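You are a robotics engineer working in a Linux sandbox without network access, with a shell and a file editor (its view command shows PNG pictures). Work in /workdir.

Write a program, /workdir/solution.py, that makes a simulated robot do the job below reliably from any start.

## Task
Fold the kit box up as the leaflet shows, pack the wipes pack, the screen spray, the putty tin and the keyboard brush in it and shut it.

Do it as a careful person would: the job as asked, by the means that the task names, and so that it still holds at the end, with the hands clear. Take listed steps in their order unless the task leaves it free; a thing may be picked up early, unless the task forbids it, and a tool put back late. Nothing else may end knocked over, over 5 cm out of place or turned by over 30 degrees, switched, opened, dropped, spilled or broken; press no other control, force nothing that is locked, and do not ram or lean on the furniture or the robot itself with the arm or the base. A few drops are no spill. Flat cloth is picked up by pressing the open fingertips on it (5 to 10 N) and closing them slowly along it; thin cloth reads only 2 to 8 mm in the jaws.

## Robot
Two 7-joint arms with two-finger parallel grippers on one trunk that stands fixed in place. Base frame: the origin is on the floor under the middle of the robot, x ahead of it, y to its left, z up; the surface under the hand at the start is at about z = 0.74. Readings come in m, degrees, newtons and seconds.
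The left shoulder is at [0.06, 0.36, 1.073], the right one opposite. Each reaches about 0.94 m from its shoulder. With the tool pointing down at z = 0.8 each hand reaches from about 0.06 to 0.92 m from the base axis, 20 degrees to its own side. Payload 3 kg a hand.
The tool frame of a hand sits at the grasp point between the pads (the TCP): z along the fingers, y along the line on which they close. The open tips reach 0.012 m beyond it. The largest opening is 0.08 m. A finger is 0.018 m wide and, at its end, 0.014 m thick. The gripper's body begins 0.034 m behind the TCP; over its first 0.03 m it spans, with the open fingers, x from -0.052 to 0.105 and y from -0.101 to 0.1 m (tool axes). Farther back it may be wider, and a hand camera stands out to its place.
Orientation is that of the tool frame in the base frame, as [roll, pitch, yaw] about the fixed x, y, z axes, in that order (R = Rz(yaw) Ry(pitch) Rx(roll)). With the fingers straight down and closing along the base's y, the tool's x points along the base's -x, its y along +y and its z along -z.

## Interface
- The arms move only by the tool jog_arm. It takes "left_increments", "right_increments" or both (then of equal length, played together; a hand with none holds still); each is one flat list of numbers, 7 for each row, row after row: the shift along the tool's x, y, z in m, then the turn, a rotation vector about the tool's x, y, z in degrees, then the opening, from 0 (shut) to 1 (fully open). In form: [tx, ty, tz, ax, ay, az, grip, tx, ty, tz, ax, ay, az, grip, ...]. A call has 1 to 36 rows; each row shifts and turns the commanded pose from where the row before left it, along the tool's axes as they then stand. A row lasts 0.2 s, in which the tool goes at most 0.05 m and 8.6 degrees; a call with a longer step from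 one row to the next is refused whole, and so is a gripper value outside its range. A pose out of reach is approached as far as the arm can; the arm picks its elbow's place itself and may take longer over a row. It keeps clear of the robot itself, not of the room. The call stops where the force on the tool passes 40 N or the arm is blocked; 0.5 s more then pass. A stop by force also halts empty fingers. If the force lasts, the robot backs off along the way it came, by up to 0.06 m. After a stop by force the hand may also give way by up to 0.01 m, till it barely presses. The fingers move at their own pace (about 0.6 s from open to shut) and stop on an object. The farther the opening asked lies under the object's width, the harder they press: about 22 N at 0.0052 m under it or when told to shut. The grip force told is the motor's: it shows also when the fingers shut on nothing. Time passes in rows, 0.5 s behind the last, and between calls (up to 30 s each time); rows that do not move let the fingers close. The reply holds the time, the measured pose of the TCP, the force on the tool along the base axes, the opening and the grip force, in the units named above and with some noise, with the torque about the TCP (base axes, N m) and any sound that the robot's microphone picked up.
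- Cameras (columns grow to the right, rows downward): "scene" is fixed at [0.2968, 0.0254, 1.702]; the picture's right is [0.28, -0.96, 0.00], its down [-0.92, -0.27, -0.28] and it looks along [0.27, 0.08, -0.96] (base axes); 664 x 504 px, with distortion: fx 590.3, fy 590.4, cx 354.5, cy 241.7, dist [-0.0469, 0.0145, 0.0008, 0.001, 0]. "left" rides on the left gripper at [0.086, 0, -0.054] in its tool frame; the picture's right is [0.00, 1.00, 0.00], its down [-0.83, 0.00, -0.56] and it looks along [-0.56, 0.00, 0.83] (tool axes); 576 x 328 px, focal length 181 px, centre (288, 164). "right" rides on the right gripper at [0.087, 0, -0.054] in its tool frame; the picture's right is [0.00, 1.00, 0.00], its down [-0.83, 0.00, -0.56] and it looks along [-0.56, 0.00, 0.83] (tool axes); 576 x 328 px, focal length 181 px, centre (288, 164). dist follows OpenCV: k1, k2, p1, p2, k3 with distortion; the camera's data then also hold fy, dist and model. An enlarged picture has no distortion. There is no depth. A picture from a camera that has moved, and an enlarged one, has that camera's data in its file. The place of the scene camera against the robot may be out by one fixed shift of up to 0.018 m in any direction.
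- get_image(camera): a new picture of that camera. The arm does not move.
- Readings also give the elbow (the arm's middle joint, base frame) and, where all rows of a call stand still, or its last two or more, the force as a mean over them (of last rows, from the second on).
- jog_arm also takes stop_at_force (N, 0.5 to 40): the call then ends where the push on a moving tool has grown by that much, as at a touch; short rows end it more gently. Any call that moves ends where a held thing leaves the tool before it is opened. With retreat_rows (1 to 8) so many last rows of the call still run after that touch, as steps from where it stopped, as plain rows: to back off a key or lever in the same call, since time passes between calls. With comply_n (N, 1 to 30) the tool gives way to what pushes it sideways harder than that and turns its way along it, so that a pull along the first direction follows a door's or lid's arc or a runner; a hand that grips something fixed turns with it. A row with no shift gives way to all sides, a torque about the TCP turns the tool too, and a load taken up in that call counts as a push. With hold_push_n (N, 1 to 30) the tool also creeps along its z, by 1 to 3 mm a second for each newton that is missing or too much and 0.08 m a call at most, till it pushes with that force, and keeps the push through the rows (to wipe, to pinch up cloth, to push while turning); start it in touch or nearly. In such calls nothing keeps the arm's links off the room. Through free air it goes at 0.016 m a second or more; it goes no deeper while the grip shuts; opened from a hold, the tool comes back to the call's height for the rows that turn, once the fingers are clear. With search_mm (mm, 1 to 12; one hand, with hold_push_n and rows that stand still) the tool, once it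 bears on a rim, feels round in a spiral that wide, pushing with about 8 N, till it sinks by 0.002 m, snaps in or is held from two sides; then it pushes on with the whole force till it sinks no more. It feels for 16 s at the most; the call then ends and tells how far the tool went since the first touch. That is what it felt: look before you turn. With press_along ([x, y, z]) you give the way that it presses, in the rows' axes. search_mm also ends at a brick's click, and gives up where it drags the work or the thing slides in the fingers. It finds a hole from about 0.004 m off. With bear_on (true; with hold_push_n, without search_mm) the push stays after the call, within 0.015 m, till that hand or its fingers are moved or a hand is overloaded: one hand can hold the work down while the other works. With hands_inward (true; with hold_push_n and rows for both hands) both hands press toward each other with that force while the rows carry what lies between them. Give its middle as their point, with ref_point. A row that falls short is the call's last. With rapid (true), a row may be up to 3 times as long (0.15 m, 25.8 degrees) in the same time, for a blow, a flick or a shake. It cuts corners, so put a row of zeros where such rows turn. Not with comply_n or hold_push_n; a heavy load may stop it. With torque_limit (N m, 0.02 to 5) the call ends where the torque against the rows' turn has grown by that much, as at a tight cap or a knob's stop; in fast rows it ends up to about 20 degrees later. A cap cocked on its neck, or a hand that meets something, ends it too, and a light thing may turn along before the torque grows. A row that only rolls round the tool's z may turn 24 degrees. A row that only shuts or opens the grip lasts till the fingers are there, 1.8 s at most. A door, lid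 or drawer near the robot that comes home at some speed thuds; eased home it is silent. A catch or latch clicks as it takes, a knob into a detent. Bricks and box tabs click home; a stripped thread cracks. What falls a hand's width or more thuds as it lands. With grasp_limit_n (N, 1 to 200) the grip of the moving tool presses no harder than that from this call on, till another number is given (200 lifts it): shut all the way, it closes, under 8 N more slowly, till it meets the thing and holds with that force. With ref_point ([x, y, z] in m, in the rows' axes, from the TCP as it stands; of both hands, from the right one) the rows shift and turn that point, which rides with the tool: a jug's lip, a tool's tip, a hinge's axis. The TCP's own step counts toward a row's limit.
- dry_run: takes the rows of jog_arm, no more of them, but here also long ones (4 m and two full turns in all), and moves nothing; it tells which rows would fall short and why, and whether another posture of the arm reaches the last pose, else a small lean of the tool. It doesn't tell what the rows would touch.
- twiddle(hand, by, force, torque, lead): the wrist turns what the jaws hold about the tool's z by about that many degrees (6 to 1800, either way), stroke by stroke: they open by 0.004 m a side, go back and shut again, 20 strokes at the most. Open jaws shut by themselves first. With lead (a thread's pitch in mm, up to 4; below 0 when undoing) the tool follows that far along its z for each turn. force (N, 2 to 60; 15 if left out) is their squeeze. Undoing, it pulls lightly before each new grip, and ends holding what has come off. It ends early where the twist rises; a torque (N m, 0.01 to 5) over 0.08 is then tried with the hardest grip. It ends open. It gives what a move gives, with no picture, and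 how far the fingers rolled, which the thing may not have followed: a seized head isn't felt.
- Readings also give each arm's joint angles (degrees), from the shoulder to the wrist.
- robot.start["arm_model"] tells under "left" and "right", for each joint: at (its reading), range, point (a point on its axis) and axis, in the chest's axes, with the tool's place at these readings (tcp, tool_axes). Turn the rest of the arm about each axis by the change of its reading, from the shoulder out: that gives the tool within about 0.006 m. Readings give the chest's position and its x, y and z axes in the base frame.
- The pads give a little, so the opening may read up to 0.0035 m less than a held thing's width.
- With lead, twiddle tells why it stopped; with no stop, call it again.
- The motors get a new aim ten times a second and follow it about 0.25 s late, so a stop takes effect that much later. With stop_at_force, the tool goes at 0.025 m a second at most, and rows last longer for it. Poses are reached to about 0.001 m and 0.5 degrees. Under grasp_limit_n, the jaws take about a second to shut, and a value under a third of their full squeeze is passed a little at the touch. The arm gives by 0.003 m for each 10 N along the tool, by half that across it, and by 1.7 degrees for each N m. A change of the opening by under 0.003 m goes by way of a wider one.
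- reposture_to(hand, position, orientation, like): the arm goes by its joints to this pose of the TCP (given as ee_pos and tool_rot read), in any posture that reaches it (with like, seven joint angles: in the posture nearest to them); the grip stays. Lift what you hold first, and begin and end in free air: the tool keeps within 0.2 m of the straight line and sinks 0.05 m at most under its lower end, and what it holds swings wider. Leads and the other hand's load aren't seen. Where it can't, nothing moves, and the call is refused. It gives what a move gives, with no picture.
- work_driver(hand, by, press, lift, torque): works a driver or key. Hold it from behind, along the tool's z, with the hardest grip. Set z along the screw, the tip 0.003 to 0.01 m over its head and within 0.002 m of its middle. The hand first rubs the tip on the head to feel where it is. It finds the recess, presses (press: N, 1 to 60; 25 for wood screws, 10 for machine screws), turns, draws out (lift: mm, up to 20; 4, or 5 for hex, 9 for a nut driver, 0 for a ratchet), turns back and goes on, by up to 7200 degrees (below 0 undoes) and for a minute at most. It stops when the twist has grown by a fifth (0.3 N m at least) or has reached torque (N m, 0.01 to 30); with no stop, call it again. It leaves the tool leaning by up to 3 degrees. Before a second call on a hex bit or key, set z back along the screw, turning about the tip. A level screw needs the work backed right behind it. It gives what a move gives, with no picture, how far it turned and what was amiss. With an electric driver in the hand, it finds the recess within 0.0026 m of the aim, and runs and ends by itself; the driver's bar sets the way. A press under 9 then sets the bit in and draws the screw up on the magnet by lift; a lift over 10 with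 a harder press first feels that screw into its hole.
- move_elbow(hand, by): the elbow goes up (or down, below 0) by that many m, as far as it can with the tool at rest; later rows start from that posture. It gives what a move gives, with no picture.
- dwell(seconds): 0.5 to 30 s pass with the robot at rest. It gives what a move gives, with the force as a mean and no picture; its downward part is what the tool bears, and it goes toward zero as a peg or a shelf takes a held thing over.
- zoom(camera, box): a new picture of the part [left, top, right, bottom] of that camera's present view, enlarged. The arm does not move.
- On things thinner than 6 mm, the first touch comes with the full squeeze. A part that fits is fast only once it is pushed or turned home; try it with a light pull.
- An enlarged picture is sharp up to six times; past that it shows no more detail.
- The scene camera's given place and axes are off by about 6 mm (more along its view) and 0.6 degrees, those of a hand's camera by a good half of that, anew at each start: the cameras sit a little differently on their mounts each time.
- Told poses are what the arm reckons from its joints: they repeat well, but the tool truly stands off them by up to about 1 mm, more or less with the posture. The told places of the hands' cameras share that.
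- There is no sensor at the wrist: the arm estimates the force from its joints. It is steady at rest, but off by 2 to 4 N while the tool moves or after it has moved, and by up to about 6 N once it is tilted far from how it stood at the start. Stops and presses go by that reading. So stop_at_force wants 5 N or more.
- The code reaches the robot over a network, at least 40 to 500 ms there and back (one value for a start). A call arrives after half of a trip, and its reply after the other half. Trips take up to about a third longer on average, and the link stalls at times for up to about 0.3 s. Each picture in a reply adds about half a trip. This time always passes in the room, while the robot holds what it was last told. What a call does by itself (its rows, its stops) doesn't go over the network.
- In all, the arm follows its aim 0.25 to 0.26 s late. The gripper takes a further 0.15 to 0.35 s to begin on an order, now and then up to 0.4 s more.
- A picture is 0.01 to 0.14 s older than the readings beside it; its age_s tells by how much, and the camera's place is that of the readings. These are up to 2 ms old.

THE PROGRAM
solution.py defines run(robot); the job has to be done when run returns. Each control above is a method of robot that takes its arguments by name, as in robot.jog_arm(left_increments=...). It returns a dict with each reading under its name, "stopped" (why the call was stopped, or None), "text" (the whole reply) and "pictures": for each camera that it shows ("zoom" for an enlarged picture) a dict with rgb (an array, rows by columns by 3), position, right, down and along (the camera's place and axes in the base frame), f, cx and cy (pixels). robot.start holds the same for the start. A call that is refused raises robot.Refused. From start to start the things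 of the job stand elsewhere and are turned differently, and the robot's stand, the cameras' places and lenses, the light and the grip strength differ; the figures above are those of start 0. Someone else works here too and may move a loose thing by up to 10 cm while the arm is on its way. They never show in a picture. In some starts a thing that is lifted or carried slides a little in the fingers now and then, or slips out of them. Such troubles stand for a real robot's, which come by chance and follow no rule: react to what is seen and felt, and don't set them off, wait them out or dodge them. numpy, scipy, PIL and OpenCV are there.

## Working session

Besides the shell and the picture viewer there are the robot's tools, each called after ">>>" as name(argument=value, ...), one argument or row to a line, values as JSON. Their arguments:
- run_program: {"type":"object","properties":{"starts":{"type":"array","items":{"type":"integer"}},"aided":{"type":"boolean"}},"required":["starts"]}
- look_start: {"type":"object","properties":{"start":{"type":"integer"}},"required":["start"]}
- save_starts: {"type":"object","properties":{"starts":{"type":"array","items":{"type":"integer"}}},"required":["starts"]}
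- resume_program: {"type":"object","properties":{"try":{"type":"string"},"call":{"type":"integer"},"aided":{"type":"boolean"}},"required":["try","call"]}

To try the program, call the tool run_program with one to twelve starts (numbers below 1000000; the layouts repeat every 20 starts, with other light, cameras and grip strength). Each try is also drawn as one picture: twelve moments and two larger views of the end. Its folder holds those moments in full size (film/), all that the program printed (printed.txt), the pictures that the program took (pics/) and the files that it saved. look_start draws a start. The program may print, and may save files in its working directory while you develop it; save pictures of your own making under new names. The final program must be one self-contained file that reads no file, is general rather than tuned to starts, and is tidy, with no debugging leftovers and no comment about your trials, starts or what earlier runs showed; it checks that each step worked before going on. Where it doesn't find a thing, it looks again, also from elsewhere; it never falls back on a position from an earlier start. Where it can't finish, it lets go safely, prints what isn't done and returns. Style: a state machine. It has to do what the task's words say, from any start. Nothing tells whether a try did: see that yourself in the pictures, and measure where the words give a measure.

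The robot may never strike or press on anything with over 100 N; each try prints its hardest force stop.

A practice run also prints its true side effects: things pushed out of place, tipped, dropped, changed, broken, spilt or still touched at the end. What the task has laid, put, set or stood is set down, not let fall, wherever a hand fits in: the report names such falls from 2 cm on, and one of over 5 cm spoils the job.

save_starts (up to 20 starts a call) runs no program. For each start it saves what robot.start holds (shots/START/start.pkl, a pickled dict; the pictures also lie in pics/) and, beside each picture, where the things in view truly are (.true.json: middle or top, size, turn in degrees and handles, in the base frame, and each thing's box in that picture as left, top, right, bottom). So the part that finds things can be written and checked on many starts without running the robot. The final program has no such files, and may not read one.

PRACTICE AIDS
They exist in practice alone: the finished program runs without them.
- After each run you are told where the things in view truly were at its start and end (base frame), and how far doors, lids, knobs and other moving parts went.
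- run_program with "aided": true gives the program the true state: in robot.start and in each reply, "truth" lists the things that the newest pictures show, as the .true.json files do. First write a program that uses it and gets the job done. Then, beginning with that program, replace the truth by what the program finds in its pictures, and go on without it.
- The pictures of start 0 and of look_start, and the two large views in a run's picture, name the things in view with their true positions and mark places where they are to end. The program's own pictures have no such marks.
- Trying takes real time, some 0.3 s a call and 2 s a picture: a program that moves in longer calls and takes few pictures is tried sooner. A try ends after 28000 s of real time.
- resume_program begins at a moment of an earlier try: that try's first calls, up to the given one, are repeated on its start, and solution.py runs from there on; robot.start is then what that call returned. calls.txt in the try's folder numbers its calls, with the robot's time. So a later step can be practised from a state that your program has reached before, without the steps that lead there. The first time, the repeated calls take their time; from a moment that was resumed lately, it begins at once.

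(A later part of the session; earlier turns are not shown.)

```bash
cd /workdir && cat src/d_things.py
```

```text
# --------------------------------------------------------------------- the table and the things

Table = namedtuple('Table', 'near right left')
Kind = namedtuple('Kind', 'hue hue_range saturation size body trim slot')
Spot = namedtuple('Spot', 'p R')
Sighting = namedtuple('Sighting', 'spot miss scale')
Grasp = namedtuple('Grasp', 'hand pose shift')
Needs = namedtuple('Needs', 'yaw supported zones front_reach lid_reach')
GRIP_HEIGHT = 7.0
COMPASS = np.array([cs(a) for a in range(0, 360, 10)])


def rounded(length, width, height, radius, bevel=0.0, x=0.0, y=0.0):
    """The corners of a block with rounded upright edges and bevelled level ones, standing on (x, y)."""
    return np.array([(x + (radius - inset) * c + np.sign(c) * (length / 2 - radius),
                      y + (radius - inset) * s + np.sign(s) * (width / 2 - radius), z)
                     for z, inset in ((0, bevel), (bevel, 0), (height - bevel, 0), (height, bevel))
                     for c, s in map(cs, np.arange(11.25, 360, 22.5))])


# In packing order. Each has its length along x; body is its coloured part and trim the rest.
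THINGS = {
    'keyboard brush': Kind(5, 11, 0.45, (60, 32, 18), rounded(60, 18, 18, 3, 2, y=-7),
                           rounded(54, 12, 14, 1, y=10), (38, -29)),
    'putty tin': Kind(47, 7, 0.62, (44, 44, 21), rounded(44, 44, 21, 22, 1), None, (45, 30)),
    'screen spray': Kind(212, 10, 0.4, (83, 30, 20), rounded(62, 30, 20, 7, 4, x=-10.5),
                         rounded(19, 16, 17, 1, x=32), (-27, 37)),
    'wipes pack': Kind(115, 28, 0.3, (70, 46, 20), rounded(70, 46, 20, 4, 3), None, (-33, -22)),
}


def find_table(views, box, cell=4.0):
    """The rectangle round the box that holds the most white and the least else."""
    xs, ys = np.arange(120, box.x + 130, cell), np.arange(box.y - 600, box.y + 600, cell)
    white = 0
    for view in views:
        high, low = view.rgb.max(2), view.rgb.min(2)
        plain = (low > 0.8 * high) & (low > 0.35 * np.percentile(low, 95))
        seen = view.free * (1 - cv2.dilate(view.silhouette(box.solids()), np.ones((5, 5), np.uint8)))
        white = white + view.from_above(np.float32(np.where(plain, 1, -1) * seen), xs, ys)
    sums = (np.clip(white, -1, 1) - 0.05)[::-1].cumsum(0)[::-1].cumsum(1)
    half = len(ys) // 2
    i = (sums[:, half:].max(1) - sums[:, :half].min(1)).argmax()
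    right, left = sums[i, :half].argmin(), half + sums[i, half:].argmax()
    return Table(xs[i] - cell / 2, ys[right] + cell / 2, ys[left] + cell / 2)


def patch(view, kind, height, wanted):
    """The hull of the largest patch of a thing's colour at a wanted place, and that place."""
    hue, saturation, value = np.moveaxis(cv2.cvtColor(view.rgb, cv2.COLOR_RGB2HSV), 2, 0)
    tinged = (abs(wrap(hue - kind.hue)) < kind.hue_range) & (saturation > 0.6 * kind.saturation) & (value > 20)
    count, labels, _, centres = cv2.connectedComponentsWithStats(cv2.dilate(np.uint8(tinged), np.ones((5, 5), np.uint8)))
    sizes = np.bincount(labels[tinged & (saturation > kind.saturation)], minlength=count)
    for label in np.argsort(-sizes)[:6]:
        point, scale = view.ground(centres[label], height)
        if sizes[label] > max(15, 80 * scale ** 2) and wanted(point):
            return cv2.convexHull(np.int32(np.argwhere(tinged & (labels == label))[:, ::-1]))[:, 0], point
    return None, None


def fit_thing(view, kind, hull, guess, sigma):
    """Shifts and turns a thing, each way about as far as sigma allows, till its outline is the hull."""
    reach, place = (hull @ COMPASS.T).max(0) + 0.5, view.place()
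    scale = view.focal[0] / max((guess.p - place[0]) @ place[1][:, 2], 30)

    def spot(change):
        return Spot(guess.p + guess.R @ (sigma * change)[:3], guess.R @ from_rotvec((sigma * change)[3:]))

    def misses(change):
        p, R = spot(change)
        return ((view.project(p + kind.body @ R.T, place) @ COMPASS.T).max(0) - reach) / scale

    change = least_squares(lambda c: np.r_[misses(c), c], np.zeros(6), loss='soft_l1', max_nfev=30).x
    return Sighting(spot(change), float(np.sqrt(np.mean(misses(change) ** 2))), scale)


def with_trim(view, kind, sighting):
    """Of the two ways round that a thing's body can lie, the one in which its trim shows."""
    spot, margin = sighting.spot, np.ones((int(3 * sighting.scale) // 2 * 2 + 3,) * 2, np.uint8)
    other = Spot(spot.p + spot.R @ (kind.body.mean(0) * (2, 2, 0)), spot.R @ rot(Z, 180))
    edges = np.hypot(*np.gradient(np.log(view.rgb.sum(2) + 30)))

    def region(place, corners):
        return cv2.dilate(view.silhouette([place.p + corners @ place.R.T]), margin)

    def busy(place):
        shown = region(place, kind.trim) > region(spot, kind.body)
        return edges[shown].sum() / (shown.sum() + 10)

    return sighting._replace(spot=max((spot, other), key=busy))


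def sight(view, name, wanted, floor=0.0):
    """Where a thing lies flat, floor mm over the table, if the view shows it at a wanted place."""
    kind = THINGS[name]
    hull, point = patch(view, kind, floor + kind.size[2] / 2, wanted)
    if hull is None:
        return None
    guesses = [Spot(point - R @ kind.body.mean(0), R) for R in (rot(Z, a) for a in (0, 60, 120))]
    best = min((fit_thing(view, kind, hull, guess, vec(30, 30, 0, 0, 0, 60)) for guess in guesses), key=lambda s: s.miss)
    return best if kind.trim is None else with_trim(view, kind, best)


def bulk(name, spot):
    """The corners of a whole thing where it lies."""
    length, width, height = THINGS[name].size
    return spot.p + rounded(length, width, height, width / 2 if length == width else 3) @ spot.R.T


class Relief:
    """How high the solids on the table reach, seen from above, and what comes close to them."""

    CELL, MARGINS = 2.0, (0, 2, 4, 6, 9)

    def __init__(self, solids):
        heights = np.zeros((600, 800), np.float32)
        for corners in solids:
            for share in np.linspace(0, 1, 6):
                top = np.interp(share, (0, 1), (corners[:, 2].min(), corners[:, 2].max()))
                self.draw(heights, corners, top, top - np.ptp(corners[:, 2]) / 5)
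        discs = (cv2.getStructuringElement(cv2.MORPH_ELLIPSE, (2 * r + 1,) * 2) for r in self.MARGINS)
        self.widened = [cv2.dilate(heights, disc) for disc in discs]

    def cells(self, points):
        return np.int32(np.round(points[..., 1::-1] / self.CELL)) + (400, 0)

    def draw(self, heights, corners, top, level):
        """Raises to top the cells under that part of a solid which lies over a level."""
        high, low = corners[corners[:, 2] >= level], corners[corners[:, 2] < level]
        shares = (high[:, None, 2] - level) / (high[:, None, 2] - low[:, 2])
        cuts = (high[:, None] + shares[..., None] * (low - high[:, None])).reshape(-1, 3)
        mask = np.zeros(heights.shape, np.uint8)
        cv2.fillConvexPoly(mask, cv2.convexHull(self.cells(np.r_[high, cuts])), 1)
        np.maximum(heights, mask * np.float32(top - TABLE), out=heights)

    def crowding(self, points):
        """0 for points that are well clear; the closer they come, the more."""
        column, row = np.clip(self.cells(points), 0, (799, 599)).T
        return sum(weight * np.clip((heights[row, column] + TABLE - points[:, 2]).max() / 4, 0, 1)
                   for weight, heights in zip((60, 20, 8, 3, 1), self.widened))


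def underside(opening):
    """Points on the fingers and on the lower faces of the hand, in tool axes."""
    fingers = [(x, s * (opening / 2 + out), z) for x in (-9, 0, 9) for s in (1, -1)
               for out, z in ((0, 12), (7, 12), (FINGER_THICKNESS, 12), (FINGER_THICKNESS + 4, 0))]
    body = [(x, y, -34) for x in (-28, 28) for y in range(-100, 101, 20)]
    camera = [(x, y, -38) for x in (50, 75, 105) for y in (-20, 0, 20)] + [(-57, y, -43) for y in (-15, 15)]
    return np.array(fingers, float), np.array(body + camera, float)


def choose_grasp(name, spot, hands, relief):
    """The grasp of a thing that keeps best clear of its neighbours and of the leaflet behind them.

    The open jaws may stand off the thing's middle; they then come to it while they close.
    """
    length, width, _ = THINGS[name].size
    heading = math.degrees(math.atan2(spot.R[1, 0], spot.R[0, 0]))
    options = []
    for rank, hand in enumerate(hands):
        side = 1 if hand == 'left' else -1
        for turn in range(-120, 50, 15) if length == width else [wrap(side * heading + 42, 180) - 42]:
            R = upright(180 + side * turn)
            for opening in (width + 7, width + 14, min(width + 28, 78), 78):
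                fingers, body = underside(opening)
                room = (opening - width) / 2 - 3.5
                for shift in (0, -room, room):
                    p = spot.p + (GRIP_HEIGHT + 12) * Z + shift * R[:, 1]
                    beyond = (p + body @ R.T)[:, 0].max() - spot.p[0]
                    cost = (2 * relief.crowding(p + fingers @ R.T) + relief.crowding(p + body @ R.T) / 2
                            + max(0, beyond - 80) / 2 + 6 / (room - abs(shift) + 1) + abs(shift) / 20
                            + 8 * rank + abs(turn + 15) / 50)
                    options.append((cost, Grasp(hand, Pose(p, R, opening), -shift * R[:, 1])))
    return min(options, key=lambda option: option[0])[1]


def choose_place(box, needs, table, solids, farthest, shoulders):
    """The place on the table that best meets a step's needs.

    The supported points of the box must lie on the table and its zones (far, front and back
    limit) clear of the solids. Each reach is a point with its least and most distance from a shoulder.
    """
    x, y, yaw = np.meshgrid(np.arange(table.near + 60, 620, 6), np.arange(table.right, table.left, 8),
                            np.arange(-14.0, 15, 2))
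    c, s = np.cos(np.radians(yaw)), np.sin(np.radians(yaw))

    def room(u, v):
        return x + c * u - s * v * box.hand, y + s * u + c * v * box.hand

    def over(amount):
        return np.maximum(amount, 0)

    cost = 0.02 * np.hypot(x - box.x, y - box.y) + 0.3 * (yaw * box.hand - needs.yaw) ** 2 + 3 * over(x - farthest)
    for point in needs.supported:
        px, py = room(*point)
        cost += 3 * over(np.maximum.reduce([table.near - px, table.right - py, py - table.left]) + 6)
    for shoulder, reaches in zip(shoulders, (needs.front_reach, needs.lid_reach)):
        for point, least, most in reaches:
            px, py = room(*point)
            distance = np.hypot(px - shoulder[0], py - shoulder[1])
            cost += 0.01 * (over(least - distance) ** 2 + over(distance - most) ** 2)
    for corners in solids:
        gap = np.inf
        for px, py in corners[16:32:2, :2]:
            u, v = c * (px - x) + s * (py - y), (c * (py - y) - s * (px - x)) * box.hand
            for far, front, back in needs.zones:
                gap = np.minimum(gap, np.maximum.reduce([u - far, front - v, v - back]))
        cost += 3 * over(8 - gap) + 0.2 * over(50 - gap)
    best = np.unravel_index(cost.argmin(), cost.shape)
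    return box.changed({'x': x[best], 'y': y[best], 'yaw': yaw[best]})
```

```bash
cd /workdir && sed -n 1,420p src/e_job.py
```

```text
# --------------------------------------------------------------------------------------- job

ALONG = upright(180)
TOWARD_FRONT, TOWARD_LID = upright(-90), upright(90)
TOE = vec(-FINGER_WIDTH / 2, 0, 12)
WALLS = [f'{side} wall' for side in SIDES.values()]
EARS = [name for name in PANELS if name.endswith('ear')]
LOCKED = WALLS + ['far front ear', 'near front ear', 'front', 'rim', 'inner']
LID_FLAPS = ['far wing', 'near wing', 'flap']
CREASED = {'far wing': 75, 'near wing': 30, 'flap': 80}
RIM_Y, RIM_Z = -81.0, 52.0
WRIST = vec(0, 0, -207)
OVER_WALLS, OVER_LID = 68.0, 180.0
TRAY = [(0, -90), (80, -60), (-80, -60)]
FOR_CREASING = Needs(0, TRAY + [(-112, 175), (-112, 265), (45, 330), (-45, 330)], [(118, -118, 350), (145, 170, 300)],
                     [((0, 190), 0, 680)], [((-85, 335), 385, 900), ((176, 220), 0, 700)])
FOR_SHUTTING = Needs(-7, TRAY + [(-80, 84)], [], [((0, -200), 400, 900)], [((-100, 330), 420, 900), ((-50, 60), 0, 640)])
Load = namedtuple('Load', 'hand way_back opening')


def lean(direction, angle):
    """Tilts an upright tool so that its wrist goes in a level direction."""
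    return rot(np.cross(Z, direction), angle)


def inner_toe(s):
    """The fingertips' edge that faces the box when an ALONG hand stands on its side s."""
    return vec(s * FINGER_WIDTH / 2, 0, 12)


def edge_of(crease, length, fold):
    """Where (outward, height) the outer corner of a panel's free edge is at this fold."""
    c, s = cs(fold)
    return crease + length * c + CARD / 2 * s, CARD / 2 + length * s - CARD / 2 * c


def outside(first_length, first, total, reach, offset=CARD / 2):
    """(outward, height) of a point off the outer face of a panel that hangs on a first, folded one."""
    (c, s), (C, S) = cs(first), cs(total)
    return first_length * c + reach * C + offset * S, CARD / 2 + first_length * s + reach * S - offset * C


class Job:
    """The state machine: each state does one step, checks it and names the next state."""

    def __init__(self, robot):
        self.robot = robot
        self.arms = Arms(robot)
        self.cameras = {'scene': Camera(10, 0.6), 'left': Camera(2.5, 0.3), 'right': Camera(2.5, 0.3)}
        self.box = self.table = self.farthest = None
        self.front_hand = self.lid_hand = None
        self.spots, self.packed = {}, []
        self.holding = False
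        self.load = self.held = None

    def run(self, state='survey'):
        failures = {}
        while state != 'done':
            try:
                state = self.step(state)
            except Trouble as trouble:
                print(f"{state.replace('_', ' ')}: {trouble}")
                failures[state] = failures.get(state, 0) + 1
                self.let_go()
                if failures[state] > 3:
                    print(f"not done: {state.replace('_', ' ')} and the steps after it")
                    return

    def step(self, state):
        return getattr(self, state)()

    # ------------------------------------------------------------------------------ helpers

    def at(self, point, R, opening=None, using=TIP):
        """The pose that puts a point of the tool on a point of the box frame."""
        box = self.box
        return Pose(box.world(point - R @ using), box.axes @ R @ np.diag([1.0, box.hand, 1.0]), opening)

    def by(self, hand, x, y, z, opening=None):
        return self.arms.shifted(hand, self.box.axes @ vec(x, y, z), opening)

    def raised(self, hand, height, opening=None):
        """The hand's pose with its tips straight above, at this height at least."""
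        return self.arms.shifted(hand, max(0.0, TABLE + height + 12 - self.arms.aim[hand].p[2]) * Z, opening)

    def expect(self, **folds):
        self.box = self.box.changed({name.replace('_', ' '): angle for name, angle in folds.items()})

    def view(self, camera):
        picture = self.arms.call('get_image', camera=camera)['pictures'][camera]
        return View(picture, self.cameras[camera], self.arms.parts())

    def look(self, scans=None, hands=HANDS):
        """Measures where the box is and the folds named in scans, each among its angles."""
        views, scans = [self.view(hand) for hand in hands], scans or {}
        spreads = {'x': 10, 'y': 10, 'yaw': 3}
        locked = LOCKED if self.box.folds['inner'] == 90 else ['rim', 'inner']
        spreads.update({name: 4 for name, angle in self.box.folds.items() if angle and name not in locked})
        spreads.update(dict.fromkeys(scans, 6))

        def refine(box):
            box = box.changed({name: box.folds[name] for name in scans})
            if scans:
                place = fit_box(views, box, spreads, (12, 5)).box
                box = box.changed({name: place.value(name) for name in spreads if name not in scans})
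                for name, angles in scans.items():
                    box = box.changed({name: scan_fold(views, box, name, angles)})
            return fit_box(views, box, spreads, (5, 2.5) if scans else (12, 5, 2.5))

        fit = refine(self.box)
        if fit.share < 0.7:
            fit = max(fit, refine(climb(views, self.box)), key=lambda f: f.count)
        if fit.share < 0.45 or fit.count < 40:
            raise Trouble('the box is not where it was')
        moved = max(np.linalg.norm(fit.box.world(p) - self.box.world(p)) for p in (-90 * Y, 250 * Y))
        self.box = fit.box
        return moved

    def approach(self, paths, scans=None):
        """Brings the hands to the ends of paths(), again if the box is then seen elsewhere."""
        self.arms.spread()
        self.arms.move(paths())
        self.arms.spread()
        for _ in range(3):
            if self.look(scans) < 12:
                return
            self.arms.move({hand: path[-1:] for hand, path in paths().items()})
        raise Trouble('the box keeps moving')

    def hold(self, hand, point, R, force, opening=None, using=TIP, direction=-Z):
        """Sets the fingertips on a point of the card and keeps it pressed down."""
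        self.arms.move({hand: [self.at(point + 14 * Z, R, opening, using), self.at(point + 2 * Z, R, None, using)]},
                       step=25, rest=1)
        if not self.arms.press(hand, force, direction=self.box.axes @ direction):
            raise Trouble('the holding hand found no card under it')

    def skim(self, hand, pose):
        """Lowers the toe of pose(height) to just over the table, where it slides freely; tells that height."""
        self.arms.move({hand: [pose(14), pose(2.5)]}, step=25, rest=1)
        height = 0.8 + self.arms.aim[hand].p[2] - self.arms.pose(hand).p[2]
        self.arms.move({hand: [pose(height)]}, step=0.6)
        return height

    def let_go(self):
        """Puts back what a hand has taken up and lifts both hands clear of everything."""
        arms, load = self.arms, self.load
        self.holding, self.load, arms.carrying = False, None, False

        def rise(hand):
            arms.move({hand: [self.raised(hand, 190)]}, step=15)

        steps = [lambda hand=hand: rise(hand) for hand in HANDS if not load or hand != load.hand]
        if load:
            steps += [lambda: arms.move({load.hand: load.way_back}, step=20),
                      lambda: arms.grip(load.hand, load.opening), lambda: rise(load.hand)]
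        for step in steps:
            try:
                step()
            except Trouble as trouble:
                print(f'letting go: {trouble}')

    def parked(self, hand):
        """A pose beside the table, out of the other hand's way and of the scene camera's view."""
        return Pose(vec(430, 470 * self.arms.chains[hand].side, TABLE + 240), ALONG, FULL_OPENING)

    def watching(self, front=TOWARD_FRONT, lid=TOWARD_LID, x=0):
        """Poses from which both hand cameras see the whole box."""
        return {self.front_hand: [self.at((x, -70, 180), front, FULL_OPENING)],
                self.lid_hand: [self.at((x, 210, 180), lid, FULL_OPENING)]}

    def side_hands(self):
        """The hand for each side wall, chosen so that the arms do not cross."""
        hands = (self.lid_hand, self.front_hand)
        return dict(zip((1, -1), hands if self.box.yaw * self.box.hand > 3 else hands[::-1]))

    def stagger(self, hand):
        return 1 if hand == self.lid_hand else -1

    def set_near_elbow(self, swivel):
        """Swings the elbow of the hand at the near side wall to its other side, if it is not there."""
        arms, near, far = self.arms, self.side_hands()[-1], self.side_hands()[1]
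        if arms.swivel[near] != swivel:
            arms.move({far: [self.raised(far, 120), self.at((130, 70 * self.stagger(far), 120), ALONG)],
                       near: [self.raised(near, 100)]})
            arms.swivel[near] = swivel
            arms.swing(near, self.at((-70, 40 * self.stagger(near), 150), ALONG))

    def in_tray(self, point):
        return (abs(self.box.local(point)[:2]) < (SIDE_X, BACK_Y)).all()

    def on_table(self, point):
        return point[0] > self.table.near and self.table.right < point[1] < self.table.left

    def sight(self, view, name):
        return sight(view, name, self.in_tray, CARD) or sight(view, name, self.on_table)

    def note_things(self, views):
        """Notes where the views show the things; tells the names of those that they show well."""
        seen = []
        for name in THINGS:
            sightings = [s for s in (self.sight(view, name) for view in views) if s and s.miss < 3]
            if sightings:
                self.spots[name] = min(sightings, key=lambda s: (s.miss + 1) / s.scale).spot
                seen.append(name)
        return seen

    def find_things(self, names):
        """Looks for these things, from other places too, until all of them have been seen."""
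        arms, missing = self.arms, set(names)
        for y, z in ((None, None), (470, 240), (180, 220), (330, 200)):
            if y:
                arms.move({hand: [self.raised(hand, OVER_LID),
                                  self.parked(hand)._replace(p=vec(self.box.x + 20, y * arms.chains[hand].side, TABLE + z))]
                           for hand in HANDS})
            missing -= set(self.note_things([self.view(camera) for camera in self.cameras]))
            if not missing:
                return
        raise Trouble(f"not found: {', '.join(missing)}")

    # ------------------------------------------------------------------------------- states

    def survey(self):
        """Finds the blank and, from two views with each hand, the errors of the cameras' mounts."""
        arms = self.arms
        scene = self.view('scene')
        fit = fit_box([scene], search_box(scene, None), {'x': 20, 'y': 20, 'yaw': 4})
        if fit.count < 60:
            arms.move({hand: [self.parked(hand)] for hand in HANDS})
            raise Trouble('the blank is not in view')
        self.box = fit.box
        self.lid_hand, self.front_hand = HANDS[::self.box.hand]
        goals = {hand: path[0] for hand, path in self.watching().items()}
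        gaps = {hand: np.linalg.norm(goals[hand].p - arms.aim[other].p) for hand, other in zip(HANDS, HANDS[::-1])}
        for hand in sorted(HANDS, key=gaps.get, reverse=True):
            arms.swing(hand, goals[hand])
        views = [self.view(hand) for hand in HANDS]
        arms.move(self.watching(ALONG, ALONG))
        views += [self.view(hand) for hand in HANDS]
        spreads = {'x': 30, 'y': 30, 'yaw': 5}
        box = fit_box(views, climb(views, self.box), spreads, (20, 12)).box
        fit = fit_box(views, box, spreads, (12, 6, 3, 2.5), [self.cameras[hand] for hand in HANDS])
        if fit.share < 0.65:
            raise Trouble('the views of the blank do not agree')
        self.box = fit.box
        fit_box([scene], self.box, {}, (25, 12, 6, 3), [self.cameras['scene']])
        self.table = find_table([scene] + views, self.box)
        self.note_things([scene] + views)
        return 'start_side_walls'

    def start_side_walls(self):
        """Breaks the two side creases, so that both walls stand off the table."""
        near = self.side_hands()[-1]
        if self.arms.chains[near].cramped(self.at((-145, 24 * self.stagger(near), 20), ALONG)):
            self.set_near_elbow(ELBOW_IN)
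        for _ in range(5):
            flatter = min(SIDES, key=lambda s: self.box.folds[f'{SIDES[s]} wall'])
            if self.box.folds[f'{SIDES[flatter]} wall'] > 12:
                return 'fold_side_walls'
            self.lever_side_wall(flatter)
        raise Trouble('a side wall still lies flat')

    def lever_side_wall(self, s):
        """One hand pins the wall on side s while the other lifts the blank by the opposite edge."""
        arms, pinning, lifting = self.arms, self.side_hands()[s], self.side_hands()[-s]
        pin, pin_R = vec(s * 98, 24 * self.stagger(pinning), CARD), lean(s * X, 20 if s > 0 else 8) @ ALONG
        y = 24 * self.stagger(lifting)
        edge, height = edge_of(SIDE_X, SIDE_LEN, self.box.folds[f'{SIDES[-s]} wall'])
        self.approach(lambda: self.abreast({
            pinning: self.at(pin + 55 * Z, pin_R, FULL_OPENING, inner_toe(-s)),
            lifting: self.at((-s * 98, y, max(55, height + 25)), ALONG, 60, inner_toe(-s))}))
        contact = inner_toe(-s) - (min(height, 25) if height > 6 else 0) * Z

        def beside(z, gap=6.0):
            return self.at((-s * (edge + gap), y, z), ALONG, None, inner_toe(-s))

        arms.move({lifting: [beside(height + 18)]})
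        floor = self.skim(lifting, beside) if height <= 6 else max(2.5, height - 25)
        arms.move({lifting: [beside(floor)]}, step=15)
        arms.move({lifting: [beside(floor, -3)]}, step=3)
        self.hold(pinning, pin, pin_R, 24, using=inner_toe(-s), direction=pin_R[:, 2])
        if not arms.press(lifting, 10, 14, self.box.axes @ (s * X), give=0.45):
            raise Trouble('the lifting hand found no edge')
        crease = vec(s * SIDE_X, y, floor)
        spoke = self.box.local(arms.aim[lifting].p) + ALONG @ contact - crease

        def lifted(angle, slack=0.0):
            point = crease + rot(s * Y, angle) @ (spoke + slack * unit(spoke))
            return self.at(point, lean(X, angle / 5 if s < 0 else 0) @ ALONG, None, contact)

        arms.move({lifting: [lifted(a) for a in (1.5, *range(4, 49, 3))]}, step=12, rest=3)
        arms.move({lifting: [lifted(a) for a in (40, 34, 28, 22, 17)] + [lifted(13, 5), lifted(8, 9)]}, step=12)
        arms.move({pinning: [self.by(pinning, s, 0, 7), self.by(pinning, s * 3, 0, 19)]}, step=3)
        arms.move({pinning: [self.raised(pinning, 60)]})
        self.box = self.box.changed({f'{SIDES[s]} wall': 18.0})
        self.look(dict.fromkeys(WALLS, range(0, 60, 3)))

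    def abreast(self, poses):
        """Paths to these poses on which the hands first part along x and then pass each other."""
        paths = {}
        for hand, pose in poses.items():
            now, goal = self.box.local(self.arms.aim[hand].p), self.box.local(pose.p)
            paths[hand] = [pose._replace(p=self.box.world((max(goal[0], min(now[0], -100)), now[1], goal[2]))), pose]
        return paths

    def fold_side_walls(self):
        """Squeezes both side walls well past upright, so that they spring back to nearly upright."""
        arms, hands = self.arms, self.side_hands()
        start = {s: min(self.box.folds[f'{side} wall'], 70) for s, side in SIDES.items()}
        edges = {s: edge_of(SIDE_X, SIDE_LEN, start[s]) for s in SIDES}

        def toe(s, x, z, tilt=0.0):
            return self.at((s * x, 22 * self.stagger(hands[s]), z), lean(s * X, tilt) @ ALONG, 70, inner_toe(s))

        def pushing(s, fold, squeeze):
            if fold > 80:
                c, sine = cs(fold)
                z = min(32.0, 1.5 + 44 * sine - 1.5 * c)
                tilt = min(fold - 80, 55) * (0.55 if s > 0 else 0.38)
                x = SIDE_X + (1.5 + (z - 1.5) * c) / sine
                return toe(s, x - squeeze * sine, z + squeeze * c, tilt)
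            x, z = edge_of(SIDE_X, SIDE_LEN, fold)
            return toe(s, x - squeeze, float(np.clip(z - min(13, edges[s][1] - 3), 3, 32)))

        def both(steps):
            return {hands[s]: [pushing(s, max(fold, start[s]), squeeze) for fold, squeeze in steps] for s in SIDES}

        self.approach(lambda: self.abreast({hands[s]: toe(s, 100, max(55, edges[s][1] + 20)) for s in SIDES}))
        arms.move({hands[s]: [toe(s, edges[s][0] + 7, edges[s][1] + 16), pushing(s, start[s], -7)] for s in SIDES},
                  step=20)
        idle = {hand: arms.force(hand)[2] for hand in HANDS}
        arms.move(both([(fold, 3) for fold in (0, 22, 30, 40, 50, 60, 70, 80, 92, 105, 118, 130)]), step=5)
        self.expect(far_wall=130, near_wall=130)
        self.look(dict.fromkeys(WALLS, range(0, 150, 5)))
        arms.move(both([(138, 3), (144, 4), (150, 5)]), step=3)
        arms.call('dwell', seconds=10)
        stood = min(arms.force(hand)[2] - idle[hand] for hand in HANDS) > 6
        arms.move(both([(138, 0), (120, -3), (100, -3), (80, -4), (70, -10)]), step=10)
        arms.move({hands[s]: [toe(s, 100, 75)] for s in SIDES})
        self.expect(far_wall=88, near_wall=88, **dict.fromkeys(EARS, -16))
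        if not stood:
            self.look(dict.fromkeys(WALLS, range(0, 100, 4)))
            raise Trouble('a side wall did not come up')
        self.set_near_elbow(ELBOW_OUT)
        return 'fold_front_ears'

    def sweep_ear(self, hand, s, end, top):
        """Sweeps an ear at the front (end -1) or back (end 1) of side wall s inward, up to top.

        The finger pushes low down and rises as it goes, so that the wall is not tipped inward.
        """
        name, opening = f"{SIDES[s]} {'back' if end > 0 else 'front'} ear", 30
        slope = cs(self.box.folds[f'{SIDES[s]} wall'])[0]

        def behind(fold, gap=0.0, z=None):
            c, sine = cs(fold)
            off = CARD / 2 + gap + (FINGER_THICKNESS + 5) * max(0.0, -c)
            point = (s * (SIDE_X + 15 * slope - 45 * sine + off * c), end * (EAR_Y + 45 * c + off * sine),
                     z or float(np.clip(12 + fold / 6, 12, 22)))
            R = lean(s * X, 5 * c) @ lean(end * Y, 15 + 5 * max(0.0, -c)) @ upright(90 * end)
            return self.at(point, R, opening, TOE + s * end * opening / 2 * Y)

        first, rest = max(self.box.folds[name] - 10, -40), 0.55 * top - 5
        clear = 8 + 35 * slope
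        self.arms.move({hand: [behind(first, clear, 68), behind(first, clear)]})
        self.arms.move({hand: [behind(a) for a in np.linspace(first + 10, top, 9)]}, step=15, rest=3)
        self.arms.move({hand: [behind(a) for a in np.linspace(top, rest - 10, 5)[1:]] + [behind(rest - 15, 6, 72)]},
                       step=22)
        self.box = self.box.changed({name: rest})

    def hold_base(self, goal):
        """The lid hand holds the base down while the front hand goes to goal()."""
        front, lid = self.front_hand, self.lid_hand
        if self.holding:
            return self.arms.move({front: [goal()]})

        def apart():
            return {hand: [self.at((self.box.local(self.arms.aim[hand].p)[0] * 0.4, y, 140), ALONG)]
                    for hand, y in ((front, -130), (lid, 140))}

        self.arms.move({hand: [self.raised(hand, 75)] + path for hand, path in apart().items()})
        self.approach(lambda: {front: [goal()], lid: [self.at((42, 116, 85), ALONG, FULL_OPENING)]})
        self.hold(lid, vec(42, 116, CARD), ALONG, 17)
        self.holding = True

    def fold_front_ears(self):
        self.hold_base(lambda: self.at((60, -150, 110), TOWARD_FRONT, 30))
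        ears = {s: f'{side} front ear' for s, side in SIDES.items()}
        for s, ear in ears.items():
            if self.box.folds[ear] < 62:
                self.sweep_ear(self.front_hand, s, -1, 148)
        self.arms.move({self.front_hand: [self.at((0, -150, 110), TOWARD_FRONT)]})
        self.look(dict.fromkeys(ears.values(), range(-20, 100, 5)))
        if min(self.box.folds[ear] for ear in ears.values()) < 40:
            raise Trouble('a front ear still sticks out')
        return 'start_front_wall'

    def start_front_wall(self):
        """Picks the front flaps up by their edge, a little at first, until their creases are broken."""
        hand, arms = self.front_hand, self.arms

        def toe(angle, squeeze, z=0.0):
            c, s = cs(angle)
            radius = ROLL_LEN + 1 - squeeze
            return self.at((0, FRONT_Y - radius * c, z + radius * s), lean(-Y, min(2.5 * angle, 16)) @ TOWARD_FRONT, 0, TOE)

        self.hold_base(lambda: toe(0, -8, 60))
        arms.spread(hand)
        floor = self.skim(hand, lambda z: toe(0, -8, z))
        for angles in ((4, 8), (4, 8, 14, 20, 30, 40, 50)):
            arms.move({hand: [toe(0, -8, floor + 2), toe(0, -4, floor)]}, step=6, rest=1)
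            arms.press(hand, 9, 12, self.box.axes @ Y, give=0.45)
            squeeze = (arms.aim[hand].p - toe(0, 0, floor).p) @ self.box.axes @ Y
            arms.move({hand: [toe(a, squeeze + min(a, 16) / 4, floor) for a in angles]}, step=12)
            arms.move({hand: [toe(angles[-1] * 0.45, squeeze + 3, floor), toe(angles[-1] * 0.4, -10, floor)]}, step=12)
        arms.move({hand: [self.at((0, -190, 110), TOWARD_FRONT)]})
        self.expect(front=16)
        self.look({'front': range(0, 45, 3)})
        if self.box.folds['front'] < 7:
```

```bash
cd /workdir && sed -n 421,900p src/e_job.py
```

```text
            raise Trouble('the front wall still lies flat')
        return 'roll_front_wall'

    def astride(self, y, z, opening, tilt=0.0):
        """The front hand astride the front wall, with the tip of its outer pad at (y, z)."""
        return self.at((-42, y, z), lean(-Y, tilt) @ ALONG, opening, vec(0, -opening / 2, 12))

    def roll_front_wall(self):
        """One finger raises the front wall and rolls its inner half over the ears; the other backs the wall."""
        hand, arms, opening = self.front_hand, self.arms, 44

        def toe(y, z, tilt=0.0):
            return self.at((-42, y, z), lean(-Y, tilt) @ ALONG, opening, vec(0, opening / 2 + FINGER_THICKNESS, 12))

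        def at_edge(front, total):
            y, z = outside(FRONT_LEN, front, total, 55)
            return toe(FRONT_Y - y - 1.8, z - 13.3)

        def on_face(front, total, tilt):
            y, z = outside(FRONT_LEN, front, total, 41, -0.3)
            return toe(FRONT_Y - y, z, tilt)

        self.hold_base(lambda: toe(-205, 50))
        arms.spread(hand)
        arms.move({hand: [toe(-198, 18)]}, step=25)
        arms.move({hand: [at_edge(*a) for a in ((14, 21), (20, 35), (24, 50), (26, 65), (26, 80), (26, 95), (26, 108))]},
                  step=10)
        arms.move({hand: [on_face(*a) for a in ((45, 118, 0), (60, 130, 0), (72, 146, 5), (80, 160, 12), (86, 168, 16))]},
                  step=8)
        arms.move({hand: [self.astride(*a) for a in ((-93, 44, 38, 16), (-86, 45, 30, 16), (-86, 40, 30, 12),
                                                     (-86, 34, 30, 8), (-86, 25, 30, 4), (-86, 16, 30), (-86, 14, 22))]},
                  step=3)
        self.expect(**dict.fromkeys(LOCKED, 90))
        return 'lock_front_wall'

    def lock_front_wall(self):
        """Pinches the rolled wall lower and lower until its two tabs click into their slots."""
        hand, arms, clicks = self.front_hand, self.arms, self.arms.clicks
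        for z in (14, 10, 8, 8, 8):
            width = arms.opening(hand)
            arms.move({hand: [self.astride(-86, z, width + 4)]}, step=3, rest=1)
            arms.move({hand: [self.astride(-88, z, max(9, width - 6))._replace(opening=0)]}, step=3, rest=2)
            if arms.clicks >= clicks + 2:
                break
        arms.move({hand: [self.astride(-94, 9, 26)]}, rest=1)
        arms.move({hand: [self.astride(-94, 70, 26), self.at((0, RIM_Y, 70), TOWARD_FRONT, FULL_OPENING)]})
        self.hold(hand, vec(0, RIM_Y, RIM_Z), TOWARD_FRONT, 22)
        arms.move({hand: [self.by(hand, 0, 0, 20)]}, step=10)
        if arms.clicks < clicks + 2:
            raise Trouble('the tabs did not click')
        return 'make_room'

    def move_box(self, needs):
        """Draws the box by its front wall to the place that suits these needs best."""
        front, lid, arms = self.front_hand, self.lid_hand, self.arms
        goal = choose_place(self.box, needs, self.table,
                            [bulk(name, spot) for name, spot in self.spots.items() if name not in self.packed],
                            self.farthest, [arms.chains[hand].shoulder for hand in (front, lid)])
        if max(np.linalg.norm(goal.world(p) - self.box.world(p)) for p in (-90 * Y, 330 * Y)) < 12:
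            return
        self.pinch_front_wall(lambda: self.watching()[lid][0])
        start = self.box

        def carried(hand, share, lift):
            box = start.changed({n: (1 - share) * start.value(n) + share * goal.value(n) for n in ('x', 'y', 'yaw')})
            return Pose(box.world(start.local(arms.aim[hand].p) + lift * Z), rot(Z, box.yaw - start.yaw) @ arms.aim[hand].R)

        arms.move({hand: [carried(hand, *step) for step in ((0, 4), (0.5, 4), (1, 4), (1, 0))] for hand in HANDS},
                  step=15, turn=3, rest=1)
        self.box = goal
        self.release()
        if self.look() > 20:
            raise Trouble('the box did not come along')

    def make_room(self):
        """Brings the lid onto the table, clear of the things and within reach of both hands."""
        arms = self.arms
        self.holding = False
        arms.move({hand: [self.raised(hand, 70)] for hand in HANDS}, step=20)
        arms.move(self.watching(ALONG, ALONG))
        self.find_things(THINGS)
        self.farthest = np.median([spot.p[0] for spot in self.spots.values()]) - 70
        self.move_box(FOR_CREASING)
        return 'fold_back_ears'

    def hold_front_wall(self, goal, force):
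        """The front hand stands on the front wall, leaning out of the way, while the lid hand goes to goal()."""
        front, lid = self.front_hand, self.lid_hand
        point, R = vec(0, -86, 51), lean(-Y, 33) @ TOWARD_FRONT
        self.holding = False
        self.arms.move({lid: [self.raised(lid, 80)]}, step=20)
        self.approach(lambda: {front: [self.at(point + 40 * Z, R, FULL_OPENING)], lid: [goal()]})
        self.hold(front, point, R, force)

    def fold_back_ears(self):
        hand, ears = self.lid_hand, {s: f'{side} back ear' for s, side in SIDES.items()}
        self.hold_front_wall(lambda: self.at((0, 150, 130), TOWARD_LID, 30), 22)
        for s, ear in ears.items():
            if self.box.folds[ear] < 75:
                self.sweep_ear(hand, s, 1, 176)
        self.arms.move({hand: [self.at((0, 170, 130), TOWARD_LID)],
                        self.front_hand: [self.raised(self.front_hand, 90)]}, step=25)
        self.look(dict.fromkeys(ears.values(), range(-30, 105, 5)))
        if min(self.box.folds[ear] for ear in ears.values()) < 65:
            raise Trouble('a back ear still sticks out')
        return 'start_lid_flaps'

    def pinch_front_wall(self, goal):
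        """The front hand takes the tray by its front wall, while the lid hand goes to goal()."""
        hand, arms = self.front_hand, self.arms
        self.approach(lambda: {hand: [self.at((0, RIM_Y, 85), ALONG, 30)], self.lid_hand: [goal()]})
        arms.move({hand: [self.at((0, RIM_Y, 65), ALONG)]})
        if arms.lower(hand, self.at((0, RIM_Y, 26), ALONG), 12) > 5:
            raise Trouble('a finger landed on the front wall')
        self.load = Load(hand, [arms.aim[hand]._replace(opening=0)], 30)
        arms.grip(hand, 0)
        if not 6 < arms.opening(hand) < 14:
            raise Trouble('the fingers missed the front wall')
        return arms.aim[hand]

    def release(self):
        """Opens the hand that holds something and lifts it off."""
        hand, _, opening = self.load
        self.arms.grip(hand, opening)
        self.load, self.arms.carrying = None, False
        self.arms.move({hand: [self.raised(hand, 100)]}, step=20)

    def tipped(self, pose, pivot, axis, angle, share=1.0):
        """A pose carried round a level axis of the box frame; the tool turns by a share of the angle."""
        centre, axis = self.box.world(pivot), self.box.hand * self.box.axes @ axis
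        return Pose(centre + rot(axis, angle) @ (pose.p - centre), rot(axis, angle * share) @ pose.R, pose.opening)

    def start_lid_flaps(self):
        """Breaks the creases of both wings and the flap: each is pinned while the tray is tipped toward it."""
        front, lid, arms = self.front_hand, self.lid_hand, self.arms
        flat = [name for name in LID_FLAPS if self.box.folds[name] < 9]
        home = self.pinch_front_wall(lambda: self.at((0, 220, 110), ALONG, 60))

        def lever(pin, R, opening, heel, outward, tip):
            arms.move({lid: [self.at(pin + 55 * Z, R, opening, heel)]})
            arms.spread(lid)
            self.hold(lid, pin, R, 28, using=heel, direction=R[:, 2])
            arms.move({front: [tip(a) for a in (10, 20, 30, 40, 50)]}, step=25, rest=2)
            arms.move({front: [tip(a) for a in (40, 30, 21)]}, step=25, rest=1)
            arms.move({lid: [self.by(lid, *(3 * outward + 10 * Z)), self.by(lid, *(8 * outward + 60 * Z))]}, step=10)
            arms.move({front: [tip(a) for a in (10, 0)]}, step=25, rest=1)

        def pitched(angle):
            back = self.tipped(self.at((0, 108, 1.5), ALONG, None, 0 * TIP), (0, FLAP_Y, 1.5), -X, angle)
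            pose = self.tipped(home, (0, 108, 1.5), -X, max(0.6 * angle, angle - 14))
            return pose._replace(p=pose.p + back.p - self.box.world((0, 108, 1.5)))

        for s, side in SIDES.items():
            if f'{side} wing' in flat:
                lever(vec(s * 94, 220, CARD), lean(s * X, 22 if s > 0 else 8) @ ALONG, 60, inner_toe(-s), s * X,
                      lambda angle: self.tipped(home, (s * WING_X, 0, 1.5), s * Y, angle, 0.8))
        if 'flap' in flat:
            lever(vec(0, 312, CARD), lean(Y, 10) @ TOWARD_LID, 70, TOE * (-1, 1, 1), Y, pitched)
        self.release()
        arms.move({lid: [self.at((0, 300, 130), TOWARD_LID)]})
        self.expect(**dict.fromkeys(flat, 16))
        self.look(dict.fromkeys(flat, range(0, 40, 3)))
        if min(self.box.folds[name] for name in LID_FLAPS) < 8:
            raise Trouble('a wing or the flap still lies flat')
        return 'crease_lid_flaps'

    def crease_lid_flaps(self):
        """Creases the far wing and the flap till they stay square, and the near wing so that it springs out.

        That spring against the side wall is what keeps the lid shut.
        """
        front, lid, arms = self.front_hand, self.lid_hand, self.arms
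        self.approach(lambda: {front: [self.at((0, 20, 100), TOWARD_FRONT, 60), self.at((0, 150, 80), TOWARD_FRONT)],
                               lid: [self.at((0, 330, 100), lean(Y, 22) @ TOWARD_LID, FULL_OPENING)]})
        self.hold(front, vec(0, 150, CARD), TOWARD_FRONT, 32)

        def crease(name, top, reach, tilt, lowest, finger):
            def behind(fold, squeeze):
                x, z = edge_of(0, reach, fold)
                if fold >= 90 - tilt:
                    c, s = cs(fold)
                    x, z = edge_of(0, reach - 8, fold)
                    return finger(x - squeeze * s, z + squeeze * c)
                low = max(lowest, z - 8)
                return finger(x - (z - low) * math.tan(math.radians(tilt)) - squeeze, low)

            start, rest = min(self.box.folds[name], 80), 0.55 * top
            arms.move({lid: [finger(reach + 10, 60), behind(start - 2, -10)]}, step=25)
            arms.move({lid: [behind(a, 5 if a < 80 else 3.5) for a in (start - 2, *range(25, top, 15), top) if a >= start - 2]},
                      step=8, rest=15 if name == 'flap' else 4)
            arms.move({lid: [behind(a, -5) for a in np.linspace(top - 20, rest - 30, 4)] + [finger(reach - 5, 62)]}, step=15)
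            self.box = self.box.changed({name: rest})

        for s, side in SIDES.items():
            if self.box.folds[f'{side} wing'] < CREASED[f'{side} wing']:
                crease(f'{side} wing', 170 if s > 0 else 100, 38.2, 5, 4, lambda out, z: self.at(
                    (s * (WING_X + out), 255, z), lean(s * X, 5) @ lean(Y, 22) @ TOWARD_LID, FULL_OPENING, vec(0, s * 40, 12)))
        if self.box.folds['flap'] < CREASED['flap']:
            crease('flap', 170, FLAP_LEN, 15, 5.5,
                   lambda out, z: self.at((0, FLAP_Y + out, z), lean(Y, 15) @ TOWARD_LID, 40, TOE))
        arms.move({front: [self.by(front, 0, 0, 15), self.raised(front, 100)], lid: [self.raised(lid, 110)]}, step=20)
        self.look(dict.fromkeys(LID_FLAPS, range(0, 110, 4)))
        if any(self.box.folds[name] < least for name, least in CREASED.items()):
            raise Trouble('a wing or the flap did not stay up')
        return 'raise_back_wall'

    def raise_back_wall(self):
        """Tips the tray onto its back, which creases the back wall and leaves the lid off the table."""
        front, lid, arms = self.front_hand, self.lid_hand, self.arms
        home = self.pinch_front_wall(lambda: self.at((0, 260, 130), TOWARD_LID))
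        arms.move({lid: [self.parked(lid)._replace(p=self.box.world((60, 560, 260)))]})
        poses = [self.tipped(home, (0, BACK_Y, 1.5), -X, a) for a in range(0, 91, 10)]
        poses = [pose for pose in poses if np.linalg.norm(pose.p + pose.R @ WRIST - arms.chains[front].shoulder) < 745]
        arms.move({front: poses[1:]}, rest=15)
        arms.move({front: poses[-2::-1]}, rest=1)
        self.release()
        self.expect(back=35)
        arms.move(self.watching())
        self.look({'back': range(0, 60, 3)})
        if self.box.folds['back'] < 20:
            raise Trouble('the back wall did not stay up')
        return 'pick_thing'

    def pick_thing(self):
        """Takes up the next thing, looking at it from close by until it is seen to lie still."""
        arms, name = self.arms, next(name for name in THINGS if name not in self.packed)
        width = THINGS[name].size[1]
        self.find_things([name])
        for _ in range(4):
            spot = self.spots[name]
            reach = {hand: np.linalg.norm((spot.p - arms.chains[hand].shoulder)[:2]) for hand in HANDS}
            hands = sorted((hand for hand in HANDS if reach[hand] < max(720, min(reach.values()) + 1)), key=reach.get)
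            relief = Relief(self.box.solids() + [bulk(n, s) for n, s in self.spots.items() if n != name])
            hand, pose, shift = choose_grasp(name, spot, hands, relief)
            hover = pose._replace(p=pose.p + 55 * Z)
            if np.linalg.norm(arms.aim[hand].p - hover.p) < 6 and abs(to_rotvec(arms.aim[hand].R.T @ pose.R)[2]) < 20:
                break
            self.fly(hand, hover)
            if name not in self.note_things([self.view(hand)]):
                self.find_things([name])
        else:
            raise Trouble(f'the {name} does not lie still')
        arms.move({hand: [hover, pose._replace(p=pose.p + 20 * Z)]}, step=20)
        if arms.lower(hand, pose) > 4:
            raise Trouble(f'a finger landed on something beside the {name}')
        self.load = Load(hand, [Pose(pose.p + shift + lift * Z, pose.R) for lift in (OVER_WALLS, 1)], width + 7)
        arms.move({hand: [arms.shifted(hand, shift, width + 7)]}, step=6, rest=1)
        arms.grip(hand, 0)
        arms.carrying = True
        arms.move({hand: [self.raised(hand, 25)]}, step=10, rest=1)
        if abs(arms.opening(hand) - width + 2) > 6:
            raise Trouble(f'the {name} is not in the fingers')
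        self.held = (name, Spot(pose.R.T @ (spot.p - pose.p - shift) * (1, 0, 1), pose.R.T @ spot.R))
        return 'pack_thing'

    def fly(self, hand, goal):
        """Takes a hand to a goal, over the lid unless it is near already; the other hand makes way."""
        arms, other = self.arms, HANDS[hand == 'left']
        if np.linalg.norm(arms.aim[other].p - self.parked(other).p) > 5:
            arms.move({other: [self.raised(other, OVER_LID), self.parked(other)]})
        if np.linalg.norm(arms.aim[hand].p - goal.p) > 35 or abs(to_rotvec(arms.aim[hand].R.T @ goal.R)[2]) > 30:
            arms.move({hand: [self.raised(hand, OVER_LID), goal._replace(p=vec(*goal.p[:2], TABLE + OVER_LID + 12))]})
            arms.spread(hand)
        arms.move({hand: [goal]}, step=30)

    def pack_thing(self):
        """Carries the thing round the lid, sees how it sits in the fingers and sets it down in its slot."""
        arms, hand, (name, grip) = self.arms, self.load.hand, self.held
        kind, start = THINGS[name], self.box.local(arms.aim[hand].p)
        hover = self.at((*kind.slot, OVER_WALLS), ALONG)
        detour = [self.at((max(start[0], 190), min(start[1], 90), OVER_WALLS), ALONG)] if start[1] > 90 else []
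        arms.move({hand: [self.raised(hand, OVER_WALLS), *detour, hover]}, step=25, rest=1)
        self.look(hands=[hand])
        tool, view = arms.pose(hand), self.view(hand)
        guess = Spot(tool.p + tool.R @ grip.p, tool.R @ rot(Z, -wrap(math.degrees(math.atan2(grip.R[1, 0], grip.R[0, 0])), 180)) @ grip.R)
        hull, _ = patch(view, kind, OVER_WALLS, lambda point: np.linalg.norm(point - tool.p) < 60)
        if hull is None or abs(arms.opening(hand) - kind.size[1] + 2) > 6:
            raise Trouble(f'the {name} has left the fingers')
        spot = fit_thing(view, kind, hull, guess, vec(12, 1.5, 3, 1, 10, 2)).spot
        corners = self.box.local(bulk(name, spot))
        shift = vec(*kind.slot, CARD) - (*corners.mean(0)[:2], corners[:, 2].min())
        goal = Pose(tool.p + self.box.axes @ shift, self.at(Z, ALONG).R)
        arms.move({hand: [goal._replace(p=vec(*goal.p[:2], tool.p[2]))]})
        if arms.lower(hand, goal._replace(p=goal.p - Z), 8) > 9:
            raise Trouble(f'the {name} met something on its way down')
        self.load = self.load._replace(opening=kind.size[1] + 5)
        self.release()
        self.packed.append(name)
        return 'check_packing'

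    def check_packing(self):
        """Looks into the tray; what does not lie flat in it, clear of the wings and the flap, is packed again."""
        hand = min(HANDS, key=lambda h: np.linalg.norm(self.arms.aim[h].p - self.box.origin))
        self.arms.move({hand: [self.at((25, 0, 135), ALONG, FULL_OPENING)]})
        self.look(hands=[hand])
        seen = self.note_things([self.view(hand)])
        for name in list(self.packed):
            corners = self.box.local(bulk(name, self.spots[name]))
            if name not in seen or abs(corners[:, 0]).max() > 75 or corners[:, 1].min() < -68 or corners[:, 1].max() > 80:
                self.packed.remove(name)
        return 'pick_thing' if len(self.packed) < len(THINGS) else 'turn_to_shut'

    def turn_to_shut(self):
        """Draws the packed box out to where the lid hand has room behind the lid."""
        self.arms.move({hand: [self.raised(hand, OVER_LID)] for hand in HANDS})
        self.arms.move(self.watching(ALONG, ALONG))
        self.move_box(FOR_SHUTTING)
        return 'shut_lid'

    def shut_lid(self):
        """One finger lifts the lid from behind and the other tucks the near wing in as it comes down."""
        front, lid, arms = self.front_hand, self.lid_hand, self.arms

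        def behind(back, fold, reach, x, tilt, roll=21.7):
            y, z = outside(BACK_LEN, back, back + fold, reach, 1.5 - FULL_OPENING * cs(roll)[1])
            R = rot((0, *cs(back + fold)), roll) @ lean(Y, tilt) @ TOWARD_LID
            return self.at((x, BACK_Y + y, z), R, FULL_OPENING, TOE - FULL_OPENING / 2 * Y)

        low = self.box.folds['back'] - 5
        self.hold_front_wall(lambda: self.at((0, 320, 230), TOWARD_LID, FULL_OPENING), 28)
        arms.move({lid: [behind(low, 0, 190, -118, 42), behind(low, 0, 147, -118, 42)]})
        arms.spread(lid)
        arms.move({lid: [behind(*a) for a in ((44, 1, 147, -118, 42), (58, 2, 145, -118, 45), (72, 4, 140, -118, 50),
                                              (85, 6, 135, -118, 56), (87, 6, 100, -118, 56),
                                              (90, 15, 100, -118, 60), (90, 30, 100, -118, 60))]}, step=25)
        arms.move({lid: [behind(90, 30, 100, -70, 60)]}, step=10, rest=1)
        arms.move({lid: [behind(90, fold, 100, -70, 90 - fold) for fold in (45, 55, 65)]}, step=10, stop_at_force=12)
        arms.move({lid: [behind(90, 65, 100, -85, 25, roll) for roll in (12, 0)]}, step=10)
        arms.move({lid: [behind(90, fold, 100, -85, 15, 0) for fold in (70, 75, 80, 85, 90)]}, step=5, rest=1)
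        arms.move({lid: [self.by(lid, 0, 0, 10)]}, step=4)
        arms.move({lid: [self.by(lid, 0, 30, 100)], front: [self.by(front, 0, -3, 8), self.by(front, 0, -60, 80)]}, step=20)
        return 'done'


def run(robot):
    Job(robot).run()
```

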